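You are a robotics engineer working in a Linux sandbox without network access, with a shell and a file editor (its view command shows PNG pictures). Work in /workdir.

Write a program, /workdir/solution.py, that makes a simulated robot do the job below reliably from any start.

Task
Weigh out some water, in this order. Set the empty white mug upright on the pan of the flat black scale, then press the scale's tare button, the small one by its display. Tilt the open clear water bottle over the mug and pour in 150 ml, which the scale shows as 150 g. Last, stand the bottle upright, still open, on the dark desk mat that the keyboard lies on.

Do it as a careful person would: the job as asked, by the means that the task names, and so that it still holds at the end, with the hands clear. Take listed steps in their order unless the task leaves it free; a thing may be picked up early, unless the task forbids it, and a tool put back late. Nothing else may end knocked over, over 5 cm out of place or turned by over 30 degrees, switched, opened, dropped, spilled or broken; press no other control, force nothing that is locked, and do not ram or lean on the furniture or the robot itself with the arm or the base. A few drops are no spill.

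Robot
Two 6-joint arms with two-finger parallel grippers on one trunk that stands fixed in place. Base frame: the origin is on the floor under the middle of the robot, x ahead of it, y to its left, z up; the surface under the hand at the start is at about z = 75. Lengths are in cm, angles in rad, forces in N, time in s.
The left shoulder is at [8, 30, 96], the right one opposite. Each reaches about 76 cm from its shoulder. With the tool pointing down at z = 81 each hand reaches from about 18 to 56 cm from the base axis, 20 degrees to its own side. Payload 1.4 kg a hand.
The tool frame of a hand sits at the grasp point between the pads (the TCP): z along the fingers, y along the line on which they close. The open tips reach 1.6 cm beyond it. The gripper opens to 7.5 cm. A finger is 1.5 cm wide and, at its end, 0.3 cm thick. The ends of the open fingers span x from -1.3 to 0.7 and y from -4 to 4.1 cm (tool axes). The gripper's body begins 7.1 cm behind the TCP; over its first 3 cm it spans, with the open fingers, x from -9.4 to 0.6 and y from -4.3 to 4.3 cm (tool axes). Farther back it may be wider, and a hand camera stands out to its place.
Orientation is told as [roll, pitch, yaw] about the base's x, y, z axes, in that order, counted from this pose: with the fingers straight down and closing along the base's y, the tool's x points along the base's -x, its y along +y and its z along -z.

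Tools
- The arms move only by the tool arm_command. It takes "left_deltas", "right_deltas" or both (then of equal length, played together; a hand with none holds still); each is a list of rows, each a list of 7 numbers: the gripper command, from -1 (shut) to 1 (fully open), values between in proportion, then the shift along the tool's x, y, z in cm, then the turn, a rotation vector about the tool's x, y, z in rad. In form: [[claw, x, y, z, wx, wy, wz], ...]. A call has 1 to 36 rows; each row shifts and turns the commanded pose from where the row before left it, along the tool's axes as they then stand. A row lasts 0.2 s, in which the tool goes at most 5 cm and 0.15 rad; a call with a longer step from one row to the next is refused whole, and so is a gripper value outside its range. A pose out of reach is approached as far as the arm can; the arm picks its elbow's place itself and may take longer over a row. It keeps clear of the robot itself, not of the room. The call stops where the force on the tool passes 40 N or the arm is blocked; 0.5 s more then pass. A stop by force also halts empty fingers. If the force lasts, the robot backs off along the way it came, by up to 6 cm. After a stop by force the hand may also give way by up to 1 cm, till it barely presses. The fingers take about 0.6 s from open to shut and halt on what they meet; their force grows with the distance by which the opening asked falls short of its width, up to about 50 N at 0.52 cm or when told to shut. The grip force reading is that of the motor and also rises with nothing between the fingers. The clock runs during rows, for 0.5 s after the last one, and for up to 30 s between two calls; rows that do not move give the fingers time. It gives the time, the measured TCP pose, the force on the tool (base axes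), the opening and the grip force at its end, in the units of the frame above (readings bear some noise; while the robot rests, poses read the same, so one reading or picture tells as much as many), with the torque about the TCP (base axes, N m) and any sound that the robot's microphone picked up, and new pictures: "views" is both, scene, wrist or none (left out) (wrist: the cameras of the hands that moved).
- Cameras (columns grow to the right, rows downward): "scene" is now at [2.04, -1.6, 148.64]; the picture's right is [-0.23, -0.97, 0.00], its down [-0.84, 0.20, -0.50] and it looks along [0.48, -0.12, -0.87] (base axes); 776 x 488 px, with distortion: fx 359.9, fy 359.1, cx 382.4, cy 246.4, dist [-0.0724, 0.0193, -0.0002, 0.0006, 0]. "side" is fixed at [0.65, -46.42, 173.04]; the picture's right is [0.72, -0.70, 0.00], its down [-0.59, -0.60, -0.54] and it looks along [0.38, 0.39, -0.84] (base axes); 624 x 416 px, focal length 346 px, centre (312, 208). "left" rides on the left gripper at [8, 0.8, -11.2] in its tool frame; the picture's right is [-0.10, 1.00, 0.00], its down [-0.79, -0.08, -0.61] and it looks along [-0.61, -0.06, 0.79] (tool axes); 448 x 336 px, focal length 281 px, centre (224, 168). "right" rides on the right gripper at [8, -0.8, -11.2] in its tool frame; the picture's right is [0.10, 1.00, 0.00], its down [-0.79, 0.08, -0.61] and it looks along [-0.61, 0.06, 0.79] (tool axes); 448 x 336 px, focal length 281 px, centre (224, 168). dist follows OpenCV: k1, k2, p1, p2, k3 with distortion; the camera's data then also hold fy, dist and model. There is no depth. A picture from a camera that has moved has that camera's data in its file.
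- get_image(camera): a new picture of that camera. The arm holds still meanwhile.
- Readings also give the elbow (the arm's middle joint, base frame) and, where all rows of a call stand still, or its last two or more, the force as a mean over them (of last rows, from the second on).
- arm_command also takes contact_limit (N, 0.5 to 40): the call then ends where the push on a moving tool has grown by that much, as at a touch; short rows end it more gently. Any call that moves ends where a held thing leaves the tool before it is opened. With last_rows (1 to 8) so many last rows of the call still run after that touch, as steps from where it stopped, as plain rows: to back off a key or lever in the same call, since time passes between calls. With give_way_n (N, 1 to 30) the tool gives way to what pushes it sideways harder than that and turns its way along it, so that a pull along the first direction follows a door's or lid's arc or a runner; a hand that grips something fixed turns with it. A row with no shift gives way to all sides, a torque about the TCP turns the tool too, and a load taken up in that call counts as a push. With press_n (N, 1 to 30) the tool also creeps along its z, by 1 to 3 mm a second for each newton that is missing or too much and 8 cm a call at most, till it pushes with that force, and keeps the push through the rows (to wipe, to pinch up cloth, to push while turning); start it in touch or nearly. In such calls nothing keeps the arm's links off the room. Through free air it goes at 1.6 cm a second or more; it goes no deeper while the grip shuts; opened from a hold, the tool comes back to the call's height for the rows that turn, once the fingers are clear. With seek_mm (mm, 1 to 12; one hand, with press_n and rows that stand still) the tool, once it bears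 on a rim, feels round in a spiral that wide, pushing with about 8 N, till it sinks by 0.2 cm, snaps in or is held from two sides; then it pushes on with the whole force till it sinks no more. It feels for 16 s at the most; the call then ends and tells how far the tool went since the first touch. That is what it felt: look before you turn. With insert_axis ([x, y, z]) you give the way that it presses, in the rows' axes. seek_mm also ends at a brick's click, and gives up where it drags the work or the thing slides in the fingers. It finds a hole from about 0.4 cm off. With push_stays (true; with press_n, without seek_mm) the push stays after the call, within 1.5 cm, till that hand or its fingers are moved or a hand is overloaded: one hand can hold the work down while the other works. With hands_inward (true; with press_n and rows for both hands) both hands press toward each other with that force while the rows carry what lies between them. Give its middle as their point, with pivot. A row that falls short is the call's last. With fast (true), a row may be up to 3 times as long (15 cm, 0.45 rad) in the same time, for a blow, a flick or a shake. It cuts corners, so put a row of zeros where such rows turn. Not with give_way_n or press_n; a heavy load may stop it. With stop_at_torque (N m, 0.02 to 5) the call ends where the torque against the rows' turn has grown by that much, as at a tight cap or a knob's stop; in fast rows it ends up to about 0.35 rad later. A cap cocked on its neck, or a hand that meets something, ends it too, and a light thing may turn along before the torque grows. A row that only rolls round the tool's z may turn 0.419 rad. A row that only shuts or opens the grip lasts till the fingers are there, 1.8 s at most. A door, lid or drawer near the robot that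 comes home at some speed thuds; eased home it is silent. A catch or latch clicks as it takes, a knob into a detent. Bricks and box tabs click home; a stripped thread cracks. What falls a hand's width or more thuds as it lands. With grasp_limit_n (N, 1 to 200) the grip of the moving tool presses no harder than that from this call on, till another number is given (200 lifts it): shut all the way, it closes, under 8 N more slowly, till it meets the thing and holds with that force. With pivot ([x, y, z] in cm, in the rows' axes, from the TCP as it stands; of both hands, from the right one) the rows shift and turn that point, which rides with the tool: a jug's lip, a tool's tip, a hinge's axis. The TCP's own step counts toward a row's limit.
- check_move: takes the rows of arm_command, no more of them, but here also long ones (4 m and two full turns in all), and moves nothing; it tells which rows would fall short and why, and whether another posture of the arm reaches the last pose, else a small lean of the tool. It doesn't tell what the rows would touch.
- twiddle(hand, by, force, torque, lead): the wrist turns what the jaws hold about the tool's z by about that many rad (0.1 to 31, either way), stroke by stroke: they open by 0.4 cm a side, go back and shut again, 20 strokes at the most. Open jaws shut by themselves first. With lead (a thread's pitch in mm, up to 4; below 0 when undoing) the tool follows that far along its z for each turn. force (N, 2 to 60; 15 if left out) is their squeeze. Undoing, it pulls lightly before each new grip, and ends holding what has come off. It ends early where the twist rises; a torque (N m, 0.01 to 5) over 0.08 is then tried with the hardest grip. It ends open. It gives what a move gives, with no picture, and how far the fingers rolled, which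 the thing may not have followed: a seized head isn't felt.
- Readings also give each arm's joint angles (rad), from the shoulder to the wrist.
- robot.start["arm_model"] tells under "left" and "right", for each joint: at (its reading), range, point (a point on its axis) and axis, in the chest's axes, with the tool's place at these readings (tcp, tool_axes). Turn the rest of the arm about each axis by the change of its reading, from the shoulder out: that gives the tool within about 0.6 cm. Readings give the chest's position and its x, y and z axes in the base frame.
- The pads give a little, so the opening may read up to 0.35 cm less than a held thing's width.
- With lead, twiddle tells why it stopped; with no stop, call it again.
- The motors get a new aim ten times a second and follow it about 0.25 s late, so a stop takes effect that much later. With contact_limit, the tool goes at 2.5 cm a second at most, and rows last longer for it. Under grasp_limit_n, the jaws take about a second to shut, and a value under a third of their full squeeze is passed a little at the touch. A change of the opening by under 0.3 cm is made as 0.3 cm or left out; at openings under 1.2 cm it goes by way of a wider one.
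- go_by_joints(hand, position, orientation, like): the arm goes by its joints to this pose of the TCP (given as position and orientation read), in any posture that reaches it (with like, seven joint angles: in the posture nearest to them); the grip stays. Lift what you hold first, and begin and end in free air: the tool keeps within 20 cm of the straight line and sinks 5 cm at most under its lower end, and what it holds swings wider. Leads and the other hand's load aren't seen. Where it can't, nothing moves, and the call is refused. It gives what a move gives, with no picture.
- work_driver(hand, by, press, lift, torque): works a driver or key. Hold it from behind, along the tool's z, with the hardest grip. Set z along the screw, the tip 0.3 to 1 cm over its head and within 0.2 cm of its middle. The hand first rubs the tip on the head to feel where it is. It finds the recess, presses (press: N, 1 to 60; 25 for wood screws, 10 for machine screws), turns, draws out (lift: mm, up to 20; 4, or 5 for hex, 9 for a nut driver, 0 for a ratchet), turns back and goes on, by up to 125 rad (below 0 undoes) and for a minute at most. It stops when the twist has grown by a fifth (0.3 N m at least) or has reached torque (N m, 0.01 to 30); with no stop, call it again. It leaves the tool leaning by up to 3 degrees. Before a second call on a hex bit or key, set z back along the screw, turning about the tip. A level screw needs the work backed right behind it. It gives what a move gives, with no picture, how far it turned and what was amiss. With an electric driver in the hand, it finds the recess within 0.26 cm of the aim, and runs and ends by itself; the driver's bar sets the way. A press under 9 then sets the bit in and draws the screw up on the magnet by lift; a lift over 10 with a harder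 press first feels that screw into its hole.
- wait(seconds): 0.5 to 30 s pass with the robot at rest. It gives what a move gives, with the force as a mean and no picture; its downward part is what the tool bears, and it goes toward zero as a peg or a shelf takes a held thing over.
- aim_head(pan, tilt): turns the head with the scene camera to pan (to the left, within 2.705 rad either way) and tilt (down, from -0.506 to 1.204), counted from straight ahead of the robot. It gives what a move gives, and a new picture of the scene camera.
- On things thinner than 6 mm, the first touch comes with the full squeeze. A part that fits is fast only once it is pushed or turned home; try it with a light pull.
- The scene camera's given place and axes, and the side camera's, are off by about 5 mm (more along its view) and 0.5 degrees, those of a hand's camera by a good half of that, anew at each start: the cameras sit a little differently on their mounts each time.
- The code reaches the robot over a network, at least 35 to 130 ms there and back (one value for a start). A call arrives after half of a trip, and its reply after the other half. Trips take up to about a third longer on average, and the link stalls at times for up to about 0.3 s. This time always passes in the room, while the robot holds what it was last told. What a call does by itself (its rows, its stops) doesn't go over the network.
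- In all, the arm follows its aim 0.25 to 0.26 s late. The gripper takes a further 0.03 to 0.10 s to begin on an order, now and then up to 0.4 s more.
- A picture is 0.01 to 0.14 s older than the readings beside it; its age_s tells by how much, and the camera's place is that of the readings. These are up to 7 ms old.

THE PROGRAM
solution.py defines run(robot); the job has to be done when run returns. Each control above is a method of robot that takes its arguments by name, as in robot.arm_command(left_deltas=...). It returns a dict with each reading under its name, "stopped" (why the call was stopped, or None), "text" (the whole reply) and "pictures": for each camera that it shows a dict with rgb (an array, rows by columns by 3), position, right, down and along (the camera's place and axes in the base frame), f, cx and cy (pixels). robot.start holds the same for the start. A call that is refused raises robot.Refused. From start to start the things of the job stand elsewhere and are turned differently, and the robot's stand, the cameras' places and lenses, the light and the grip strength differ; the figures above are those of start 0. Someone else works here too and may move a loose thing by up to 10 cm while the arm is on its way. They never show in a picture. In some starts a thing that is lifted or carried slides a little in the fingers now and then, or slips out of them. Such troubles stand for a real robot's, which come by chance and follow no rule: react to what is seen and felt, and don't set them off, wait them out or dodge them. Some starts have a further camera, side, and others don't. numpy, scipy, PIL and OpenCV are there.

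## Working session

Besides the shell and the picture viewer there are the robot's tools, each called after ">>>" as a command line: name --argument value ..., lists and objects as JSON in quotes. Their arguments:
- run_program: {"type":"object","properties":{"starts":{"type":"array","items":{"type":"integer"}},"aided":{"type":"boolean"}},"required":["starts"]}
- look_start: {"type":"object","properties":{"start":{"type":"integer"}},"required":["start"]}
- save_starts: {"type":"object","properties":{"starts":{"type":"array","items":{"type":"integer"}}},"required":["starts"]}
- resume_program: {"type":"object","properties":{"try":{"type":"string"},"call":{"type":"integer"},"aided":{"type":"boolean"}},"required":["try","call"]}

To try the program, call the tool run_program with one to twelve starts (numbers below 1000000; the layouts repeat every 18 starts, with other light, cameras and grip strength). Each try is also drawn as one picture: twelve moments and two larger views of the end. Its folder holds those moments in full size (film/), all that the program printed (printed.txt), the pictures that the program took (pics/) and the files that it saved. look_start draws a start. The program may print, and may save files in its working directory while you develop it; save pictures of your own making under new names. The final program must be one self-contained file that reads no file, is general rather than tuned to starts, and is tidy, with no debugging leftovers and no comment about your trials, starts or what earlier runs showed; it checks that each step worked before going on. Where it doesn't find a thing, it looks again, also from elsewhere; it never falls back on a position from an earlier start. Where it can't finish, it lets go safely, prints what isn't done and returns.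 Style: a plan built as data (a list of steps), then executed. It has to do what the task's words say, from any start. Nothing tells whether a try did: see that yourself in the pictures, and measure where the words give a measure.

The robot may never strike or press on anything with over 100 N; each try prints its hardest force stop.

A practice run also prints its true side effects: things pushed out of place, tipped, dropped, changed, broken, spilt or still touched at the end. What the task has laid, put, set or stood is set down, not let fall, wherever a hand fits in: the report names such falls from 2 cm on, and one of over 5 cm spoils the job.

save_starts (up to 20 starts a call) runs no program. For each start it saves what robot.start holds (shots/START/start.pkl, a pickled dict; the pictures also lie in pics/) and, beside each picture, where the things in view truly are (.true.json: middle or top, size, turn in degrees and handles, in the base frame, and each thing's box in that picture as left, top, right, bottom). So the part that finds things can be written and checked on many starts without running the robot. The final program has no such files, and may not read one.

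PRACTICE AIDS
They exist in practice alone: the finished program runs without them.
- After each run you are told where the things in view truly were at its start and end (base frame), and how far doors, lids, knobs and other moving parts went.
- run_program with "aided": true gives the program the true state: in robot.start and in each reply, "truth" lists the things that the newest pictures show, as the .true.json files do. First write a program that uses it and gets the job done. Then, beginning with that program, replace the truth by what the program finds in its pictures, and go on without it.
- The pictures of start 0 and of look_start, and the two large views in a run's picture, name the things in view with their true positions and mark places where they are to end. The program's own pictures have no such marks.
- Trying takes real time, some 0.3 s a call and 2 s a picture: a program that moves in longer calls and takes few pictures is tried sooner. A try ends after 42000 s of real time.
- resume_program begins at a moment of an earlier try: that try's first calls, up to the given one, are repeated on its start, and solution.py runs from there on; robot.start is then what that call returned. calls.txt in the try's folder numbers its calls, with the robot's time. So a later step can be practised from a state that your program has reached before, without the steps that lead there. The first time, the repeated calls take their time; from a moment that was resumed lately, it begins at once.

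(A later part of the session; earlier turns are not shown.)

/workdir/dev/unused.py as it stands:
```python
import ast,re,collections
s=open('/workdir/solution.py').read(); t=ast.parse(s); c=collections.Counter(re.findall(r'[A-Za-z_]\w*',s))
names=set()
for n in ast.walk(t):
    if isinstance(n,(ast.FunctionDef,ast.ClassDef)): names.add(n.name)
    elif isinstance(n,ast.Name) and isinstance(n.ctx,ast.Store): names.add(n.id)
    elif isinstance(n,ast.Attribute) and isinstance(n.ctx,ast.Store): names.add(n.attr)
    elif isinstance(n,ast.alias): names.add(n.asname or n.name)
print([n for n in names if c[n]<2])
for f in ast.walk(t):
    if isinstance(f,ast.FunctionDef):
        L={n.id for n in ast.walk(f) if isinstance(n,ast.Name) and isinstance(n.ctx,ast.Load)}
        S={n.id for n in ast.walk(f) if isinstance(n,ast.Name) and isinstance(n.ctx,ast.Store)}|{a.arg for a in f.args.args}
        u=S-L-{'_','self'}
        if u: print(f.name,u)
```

```bash
cd /workdir/dev; ./build.sh; awk 'length>120' ../solution.py; python3 unused.py; (time python3 mock3.py 0 6 n) 2>&1 | tail -12; cat src/b_kin.py src/c_motion.py | head -400
```

```text
1996 ../solution.py
[]
panel_outline {'eye'}
advance {'weir', 'brim', 'grams'}
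0 s 8 mug [ 36. -34.] bot [42. 28.] l g0 tow -105 tw 45 posts 428 cpu 11 OK
1 s 13 mug [ 38. -25.] bot [34. 14.] l g0 tow -105 tw 45 posts 376 cpu 11 OK
2 s 1 mug [ 47. -33.] bot [38. 24.] l g0 tow -172 tw 90 posts 1094 cpu 10 OK
3 s 10 mug [50. 12.] bot [24. 37.] l g3 tow -143 tw 60 posts 899 cpu 11 OK
4 s 15 mug [ 59. -43.] bot [49.  8.] l g0 tow -90 tw 60 posts 138 cpu 23 OK
5 s 0 mug [ 48. -40.] bot [35.  9.] l g0 tow -135 tw 90 posts 877 cpu 11 OK

real	1m17.130s
user	1m15.645s
sys	0m1.611s

# ---------------------------------------------------------------- arm model

def hand_balls(opening):
    """Balls (x, y, z, radius) in the tool frame that cover a hand; the last four are its camera."""
    balls = [(-4.4, 0, z, 3.1) for z in (-17, -14, -11)]
    balls += [(x, y, -8.3, 1.6) for x in (-8.2, -5.8, -3.3, -0.8) for y in (-3, 0, 3)]
    for z, back, r, n in ((1.1, -0.5, 0.5, 1), (-0.1, -2.0, 0.6, 2), (-1.5, -3.2, 0.7, 3),
                          (-3.0, -4.5, 0.85, 3), (-4.6, -6.8, 1.0, 4), (-6.2, -8.9, 1.15, 5)):
        balls += [(x, side * (opening / 2 + r), z, r) for x in np.linspace(back, 0.5 - r, n) for side in (-1, 1)]
    balls += [(-0.6, y, -7.3, 1.25) for y in (-3, -1.5, 0, 1.5, 3)]
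    balls += [(x, 0, -12.2, 1.2) for x in (0.5, 3, 5.5)] + [(8.7, 0, -11.9, 2.1)]
    return np.array(balls, float)


class Kinematics:
    """One arm: swivel, shoulder, elbow, wrist pitch, wrist yaw and roll, measured on arm_model."""

    def __init__(self, model, chest):
        used = [0, 1, 3, 4, 5, 6]
        point = np.array(model["point"])[used] + chest
        axis, at = np.array(model["axis"])[used], np.array(model["at"])[used]
        out = np.cross(axis[1], UP)
        upper, fore = point[2] - point[1], point[3] - point[2]
        along = np.cross(axis[1], axis[4])
        wrist = point[3] + ((point[4] - point[3]) @ along) * along
        self.base = at_height(point[0], point[1][2])
        self.offset = (point[1] - point[0]) @ out
        self.upper, self.fore = np.linalg.norm(upper), np.linalg.norm(fore)
        self.crook = np.arctan2(fore @ out, fore[2]) - at[1] - at[2]
        self.neck = np.linalg.norm(wrist - point[3])
        self.tcp = np.array(model["tool_axes"]) @ (np.array(model["tcp"]) + chest - wrist)
        limits = np.array(model["range"])[used]
        limits[4] -= limits[4].mean()
        limits[0] = -2.3, 2.3
        self.low, self.high = limits.T

    @staticmethod
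    def ray(swivel, angle):
        return np.stack([np.sin(angle) * np.cos(swivel), np.sin(angle) * np.sin(swivel), np.cos(angle)], -1)

    def chain(self, q):
        """For rows of joint angles: the points and axes along the arm, and the tool's poses."""
        swivel, a, b, c, yaw, roll = np.atleast_2d(q).T
        shoulder = self.base + self.offset * self.ray(swivel, np.pi / 2 + 0 * a)
        elbow = shoulder + self.upper * self.ray(swivel, a)
        corner = elbow + 6 * self.ray(swivel, a + b - np.pi / 2)
        pitch = elbow + self.fore * self.ray(swivel, a + b + self.crook)
        along, across = self.ray(swivel, a + b + c), self.ray(swivel, a + b + c + np.pi / 2)
        wrist = pitch + self.neck * along
        z = np.cos(yaw)[:, None] * along + np.sin(yaw)[:, None] * np.cross(along, across)
        x = np.cos(roll)[:, None] * across + np.sin(roll)[:, None] * np.cross(z, across)
        poses = np.tile(np.eye(4), (len(a), 1, 1))
        poses[:, :3, :3] = np.stack([x, np.cross(z, x), z], -1)
        poses[:, :3, 3] = wrist + poses[:, :3, :3] @ self.tcp
        return shoulder, elbow, corner, pitch, wrist, across, poses

    def poses(self, q):
        return self.chain(q)[-1]

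    def joints(self, poses):
        """Joint angles for each pose, elbow up; NaN where the arm is too short."""
        poses = np.asarray(poses).reshape(-1, 4, 4)
        x, z = poses[:, :3, 0], poses[:, :3, 2]
        wrist = poses[:, :3, 3] - poses[:, :3, :3] @ self.tcp - self.base
        swivel = np.arctan2(wrist[:, 1], wrist[:, 0])
        out = self.ray(swivel, np.pi / 2 + 0 * swivel)
        total = np.arctan2((z * out).sum(1), z[:, 2]) % (2 * np.pi)
        along, across = self.ray(swivel, total), self.ray(swivel, total + np.pi / 2)
        yaw = np.arcsin(np.clip((z * np.cross(along, across)).sum(1), -1, 1))
        roll = np.arctan2((x * np.cross(z, across)).sum(1), (x * across).sum(1))
        pitch = wrist - self.neck * along - self.offset * out
        r, h = (pitch * out).sum(1), pitch[:, 2]
        with np.errstate(invalid="ignore"):
            bend = np.arccos((r * r + h * h - self.upper ** 2 - self.fore ** 2) / (2 * self.upper * self.fore))
        a = np.arctan2(r, h) - np.arctan2(self.fore * np.sin(bend), self.upper + self.fore * np.cos(bend))
        b = bend - self.crook
        return np.stack([swivel, a, b, total - a - b, yaw, roll], -1)

    def slack(self, q):
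        """How far each posture is from a joint's end or a singular one; below 0 if out of reach."""
        q = np.atleast_2d(q)
        ends = np.minimum(q - self.low, self.high - q).min(1)
        wrist = self.chain(np.nan_to_num(q))[4]
        singular = np.minimum.reduce([q[:, 2] + self.crook - 0.3, 1.45 - abs(q[:, 4]),
                                      (np.linalg.norm((wrist - self.base)[:, :2], axis=1) - 11) / 20])
        return np.nan_to_num(np.minimum(ends, singular), nan=-1)

    def balls(self, q, carried):
        """Centres and radii of balls that cover the arm and, last, `carried` (tool frame)."""
        shoulder, elbow, corner, pitch, wrist, across, poses = self.chain(np.nan_to_num(q))
        links = [(shoulder + (elbow - shoulder) * t, 4.0) for t in (0.25, 0.5, 0.75)] + [(elbow, 4.8)]
        links += [(corner + (pitch - corner) * t, 3.8) for t in (0, 0.25, 0.5, 0.75, 1)]
        links += [((pitch + wrist) / 2, 3.4), (wrist - 4.5 * across, 3.6), (wrist - 7.5 * across, 3.8)]
        hand = carried[:, :3] @ poses[:, :3, :3].transpose(0, 2, 1) + poses[:, None, :3, 3]
        centres = np.concatenate([np.stack([c for c, _ in links], 1), hand], 1)
        return centres, np.concatenate([[r for _, r in links], carried[:, 3]])

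    def sweep(self, poses, carried):
        """The balls of all these poses together."""
        centres, radii = self.balls(self.joints(poses), carried)
        return centres.reshape(1, -1, 3), np.tile(radii, len(poses))


LINK_BALLS, UPPER_BALLS = 12, 3


def box_distance(points, low, high):
    beyond = np.maximum(np.subtract(low, points), np.subtract(points, high))
    return np.linalg.norm(np.maximum(beyond, 0), axis=-1) + np.minimum(beyond.max(-1), 0)


def column_distance(points, centre, radius, top):
    side = np.linalg.norm(points[..., :2] - np.asarray(centre)[:2], axis=-1) - radius
    above = points[..., 2] - top
    return np.hypot(np.maximum(side, 0), np.maximum(above, 0)) + np.minimum(np.maximum(side, above), 0)


@dataclass
class Space:
    """What one arm has to keep clear of."""
    arm: Kinematics
    carried: np.ndarray                              # balls of the hand and its load
    columns: list = field(default_factory=list)      # (centre, radius, top) of standing things
    others: tuple = None                             # balls of the other arm
    floor: float = DESK_Z

    def clearance(self, q):
        centres, radii = self.arm.balls(q, self.carried)
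        gaps = [box_distance(centres, (-9, -44, 79), (16, 44, 86.4)), column_distance(centres, (-3, 0), 4, 200)]
        gaps += [column_distance(centres, *column) for column in self.columns]
        gap = (np.min(gaps, 0) - radii).min(1)
        gap = np.minimum(gap, (centres[..., 2] - radii)[:, UPPER_BALLS:].min(1) - self.floor)
        hand, hand_radii = centres[:, LINK_BALLS - 3:], radii[LINK_BALLS - 3:]
        gap = np.minimum(gap, (column_distance(hand, self.arm.base, 5.5, 100) - hand_radii).min(1))
        pairs = [(hand, hand_radii, centres[:, :UPPER_BALLS], radii[:UPPER_BALLS]),
                 (centres[:, LINK_BALLS + 15:], radii[LINK_BALLS + 15:], centres[:, 3:7], radii[3:7])]
        if self.others is not None:
            pairs.append((centres, radii + 1, *self.others))
        for a, ra, b, rb in pairs:
            squares = (a * a).sum(-1)[:, :, None] + (b * b).sum(-1)[:, None] - 2 * a @ b.transpose(0, 2, 1)
            gap = np.minimum(gap, (np.sqrt(np.maximum(squares, 0)) - ra[:, None] - rb).min((1, 2)))
        return gap


# ---------------------------------------------------------------- paths

MIN_SLACK = 0.06
FREE_Z = DESK_Z + BOTTLE_H + 0.7            # nothing within reach stands higher


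def joint_line(a, b, step=0.05):
    return np.linspace(a, b, 2 + int(np.abs(b - a).max() / step))


def find_path(start, goal, passable, box, tries=600):
    """Corners of a way between two points of a search space, by two trees that grow together."""
    if passable(start, goal):
        return [start, goal]
    rng = np.random.default_rng(0)
    trees = [[(start, None)], [(goal, None)]]

    def grow(tree, point, reach):
        near = min(range(len(tree)), key=lambda i: np.linalg.norm(tree[i][0] - point))
        origin = tree[near][0]
        point = origin + (point - origin) * min(1, reach / (np.linalg.norm(point - origin) + 1e-9))
        if not passable(origin, point):
            return False
        tree.append((point, near))
        return True

    def branch(tree):
        points, index = [], len(tree) - 1
        while index is not None:
            point, index = tree[index]
            points.append(point)
        return points

    for k in range(tries):
        one, other = trees[k % 2], trees[1 - k % 2]
        if grow(one, rng.uniform(*box), rng.uniform(0.2, 1.0)) and grow(other, one[-1][0], np.inf):
            corners = branch(trees[0])[::-1] + branch(trees[1])[1:]
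            for _ in range(30):
                fine = np.concatenate([np.linspace(a, b, 4)[:-1] for a, b in zip(corners, corners[1:])] + [[goal]])
                i, j = np.sort(rng.choice(len(fine), 2, replace=False))
                if i // 3 < (j - 1) // 3 and passable(fine[i], fine[j]):
                    corners = corners[:(i + 2) // 3] + [fine[i], fine[j]] + corners[j // 3 + 1:]
            return corners
    return None


def plan_way(space, start, goal, to_joints, box, margin):
    """Joint angles along a free way.  Near its ends it may be as tight as the ends are."""
    ends = to_joints(np.array([start, goal]))
    tight, stiff = space.clearance(ends) - 0.3, space.arm.slack(ends) - 0.02
    if not np.isfinite(ends).all():
        return None

    def passable(a, b):
        points = joint_line(a, b)
        away = np.linalg.norm(points[:, None] - np.array([start, goal]), axis=-1)
        q = to_joints(points)
        return bool((space.arm.slack(q) >= np.minimum(MIN_SLACK, (stiff + 0.3 * away).min(1))).all()
                    and (space.clearance(q) >= np.minimum(margin, (tight + 4 * away).min(1))).all())

    corners = find_path(start, goal, passable, box)
    if corners is None:
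        return None
    return to_joints(np.concatenate([joint_line(a, b) for a, b in zip(corners, corners[1:])]))


def plan_carry(space, here, goal):
    """Poses, as low as may be, that take a load to `goal` untipped: it only shifts and turns about the vertical."""
    spin = wrap(bearing(goal[:3, 1]) - bearing(here[:3, 1]))
    start, end = np.append(here[:3, 3] / 20, 0), np.append(goal[:3, 3] / 20, spin)

    def joints(points):
        poses = np.tile(np.eye(4), (len(points), 1, 1))
        poses[:, :3, :3], poses[:, :3, 3] = turn(points[:, 3:] * UP) @ here[:3, :3], points[:, :3] * 20
        return space.arm.joints(poses)

    for rise in (0.0, 0.25, 0.7):
        low, high = np.minimum(start, end) - (0.7, 0.7, 0, 0.7), np.maximum(start, end) + (0.7, 0.7, rise, 0.7)
        way = plan_way(space, start, end, joints, (low, high), 1.5)
        if way is not None:
            return [*space.arm.poses(way[:-1]), goal]
    return None


# ---------------------------------------------------------------- the robot

class Hand:
    """One arm with its gripper and camera."""

    def __init__(self, rig, name):
        self.rig, self.name = rig, name
        self.arm = Kinematics(rig.reading["arm_model"][name], np.array(rig.reading["chest position"]))
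        self.opening = 7.5          # the opening last asked for
        self.camera = np.linalg.inv(self.pose) @ View(name, rig.reading["pictures"][name]).pose
        self.load = None            # balls of what it holds, in the tool frame

    def read(self, what):
        return np.array(self.rig.reading[f"{self.name}_{what}"])

    @property
    def pose(self):
        axes = Rotation.from_euler("xyz", self.read("orientation")).as_matrix() @ np.diag([-1.0, 1, -1])
        return frame(axes, self.read("position"))

    @property
    def q(self):
        return self.arm.joints(self.pose)[0]

    @property
    def width(self):
        return float(self.read("gripper_width"))

    def shape(self, opening=None):
        balls = hand_balls(self.width if opening is None else opening)
        return balls if self.load is None else np.vstack([balls, self.load])

    @property
    def other(self):
        return next(hand for hand in self.rig.hands.values() if hand is not self)

    def balls(self, shape=None):
        centres, radii = self.arm.balls(self.q, self.shape() if shape is None else shape)
        return centres[0], radii

    def space(self, columns=(), shape=None, floor=DESK_Z):
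        centres, radii = self.other.balls()
        return Space(self.arm, self.shape() if shape is None else shape, list(columns), (centres[None], radii), floor)

    def send(self, steps, **options):
        """Play (shift, rotation vector) steps; tells whether they ran to their end."""
        claw = float(np.clip(self.opening / 3.75 - 1, -1, 1))
        rows = [[claw, *map(float, shift), *map(float, rot)] for shift, rot in steps]
        for k in range(0, len(rows), 36):
            if self.rig.call("arm_command", **{f"{self.name}_deltas": rows[k:k + 36]}, **options)["stopped"]:
                return False
        return True

    def grip(self, opening, **options):
        self.opening = opening
        self.send([(np.zeros(3), np.zeros(3))] * 2, **options)

    def follow(self, poses, speed=1.0, **options):
        """Go through these poses, easing in and out; speed 1 is 15 cm or 0.6 rad a second."""
        poses = [self.pose, *poses]
        steps = [difference(a, b) for a, b in zip(poses, poses[1:])]
        cost = [max(np.linalg.norm(s) / 3.0, np.linalg.norm(r) / 0.12, 1e-6) / speed for s, r in steps]
        marks = np.concatenate([[0], np.cumsum(cost)])
        n = int(np.ceil(marks[-1] + min(2.0, marks[-1])))
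        pace = np.minimum(np.minimum(np.arange(1, n + 1), np.arange(n, 0, -1)), 3)
        aims = [poses[0]]
        for mark in np.cumsum(pace) / pace.sum() * marks[-1]:
            k = min(np.searchsorted(marks, mark) - 1, len(steps) - 1)
            part = (mark - marks[k]) / cost[k]
            aims.append(poses[k] @ frame(turn(steps[k][1] * part), steps[k][0] * part))
        return self.send([difference(a, b) for a, b in zip(aims, aims[1:])], **options)

    def settle(self, goal, within=0.25):
        """Make up for the sag and friction of the joints."""
        for _ in range(3):
            shift, rot = difference(self.pose, goal)
            if np.linalg.norm(shift) < within and np.linalg.norm(rot) < within / 10:
                return
            if np.linalg.norm(shift) > 7 or not self.follow([goal], 0.5):
                raise Trouble(f"the {self.name} hand did not get where it should")

    def move(self, poses, speed=1.0, within=0.6):
        if not self.follow(poses, speed):
            raise Trouble(f"the {self.name} hand was stopped: {self.rig.reading['stopped']}")
        self.settle(poses[-1], within)

    def line(self, goal, speed=0.6, within=0.25):
        self.move(between(self.pose, goal), speed, within)

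    def travel(self, goal, space, within=0.6):
        """Take the empty hand to a pose round whatever stands in the way."""
        start, end = self.q, self.arm.joints(goal)[0]
        low = np.maximum(np.minimum(start, end) - 0.8, self.arm.low)
        high = np.minimum(np.maximum(start, end) + 0.8, self.arm.high)
        for margin in (4.0, 2.5, 1.5):
            way = plan_way(space, start, end, lambda q: q, (low, high), margin)
            if way is not None:
                return self.move(list(self.arm.poses(way)), 1.0, within)
        raise Trouble(f"the {self.name} hand finds no free way")

    def lower(self, rest):
        """Bring the load down, to about `rest`, till the hand no longer sinks when it is asked to."""
        aim = shifted(rest, -0.3 * UP)
        for _ in range(5):
            before = self.pose[2, 3]
            if not self.follow(between(self.pose, aim), 0.25, contact_limit=22) or before - self.pose[2, 3] < 0.4:
                return
            aim = frame(rest[:3, :3], at_height(rest[:3, 3], self.pose[2, 3] - 1.1))

    def rise(self):
        """Draw the hand straight up over all that stands, leaning it outward only as far as the wrist needs."""
        here = self.pose
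        centres, radii = self.balls()
        top = here[2, 3] + FREE_Z + 1.5 - (centres[:, 2] - radii)[LINK_BALLS:].min()
        out = unit(at_height(here[:3, 3] - self.arm.base, 0))
        poses = []
        for z in np.arange(here[2, 3] + 1, top + 0.5):
            leans = [frame(turn(np.cross(out, UP) * a) @ here[:3, :3], at_height(here[:3, 3], z) + 6 * a * out)
                     for a in np.arange(0, 1.5, 0.02)]
            poses.append(leans[int(np.argmax(np.minimum(self.arm.slack(self.arm.joints(leans)), 0.1)))])
        if poses:
            self.move(poses, 0.7, 1.0)


class Rig:
    """The robot with its latest readings."""

    def __init__(self, robot):
        self.robot, self.reading = robot, dict(robot.start)
        self.room_cameras = [name for name in ("scene", "side") if name in robot.start["pictures"]]
        self.hands = {name: Hand(self, name) for name in HANDS}

    def call(self, tool, **arguments):
        try:
            reply = getattr(self.robot, tool)(**arguments)
        except self.robot.Refused as refusal:
            raise Trouble(f"{tool} was refused: {refusal}") from refusal
        self.reading.update(reply)
        return reply

    def wait(self, seconds):
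        self.call("wait", seconds=seconds)

    def balls(self):
        return np.vstack([np.column_stack(hand.balls(hand_balls(hand.width))) for hand in self.hands.values()])

    def picture(self, camera):
        return self.call("get_image", camera=camera)["pictures"][camera]

    def look(self, camera):
        return View(camera, self.picture(camera), self.balls())

    def look_round(self):
        return [self.look(camera) for camera in self.room_cameras]
```

```bash
cd /workdir/dev; cp ../solution.py sol_v4.py; cp -r src src_v4
```

```text
(no output)
```

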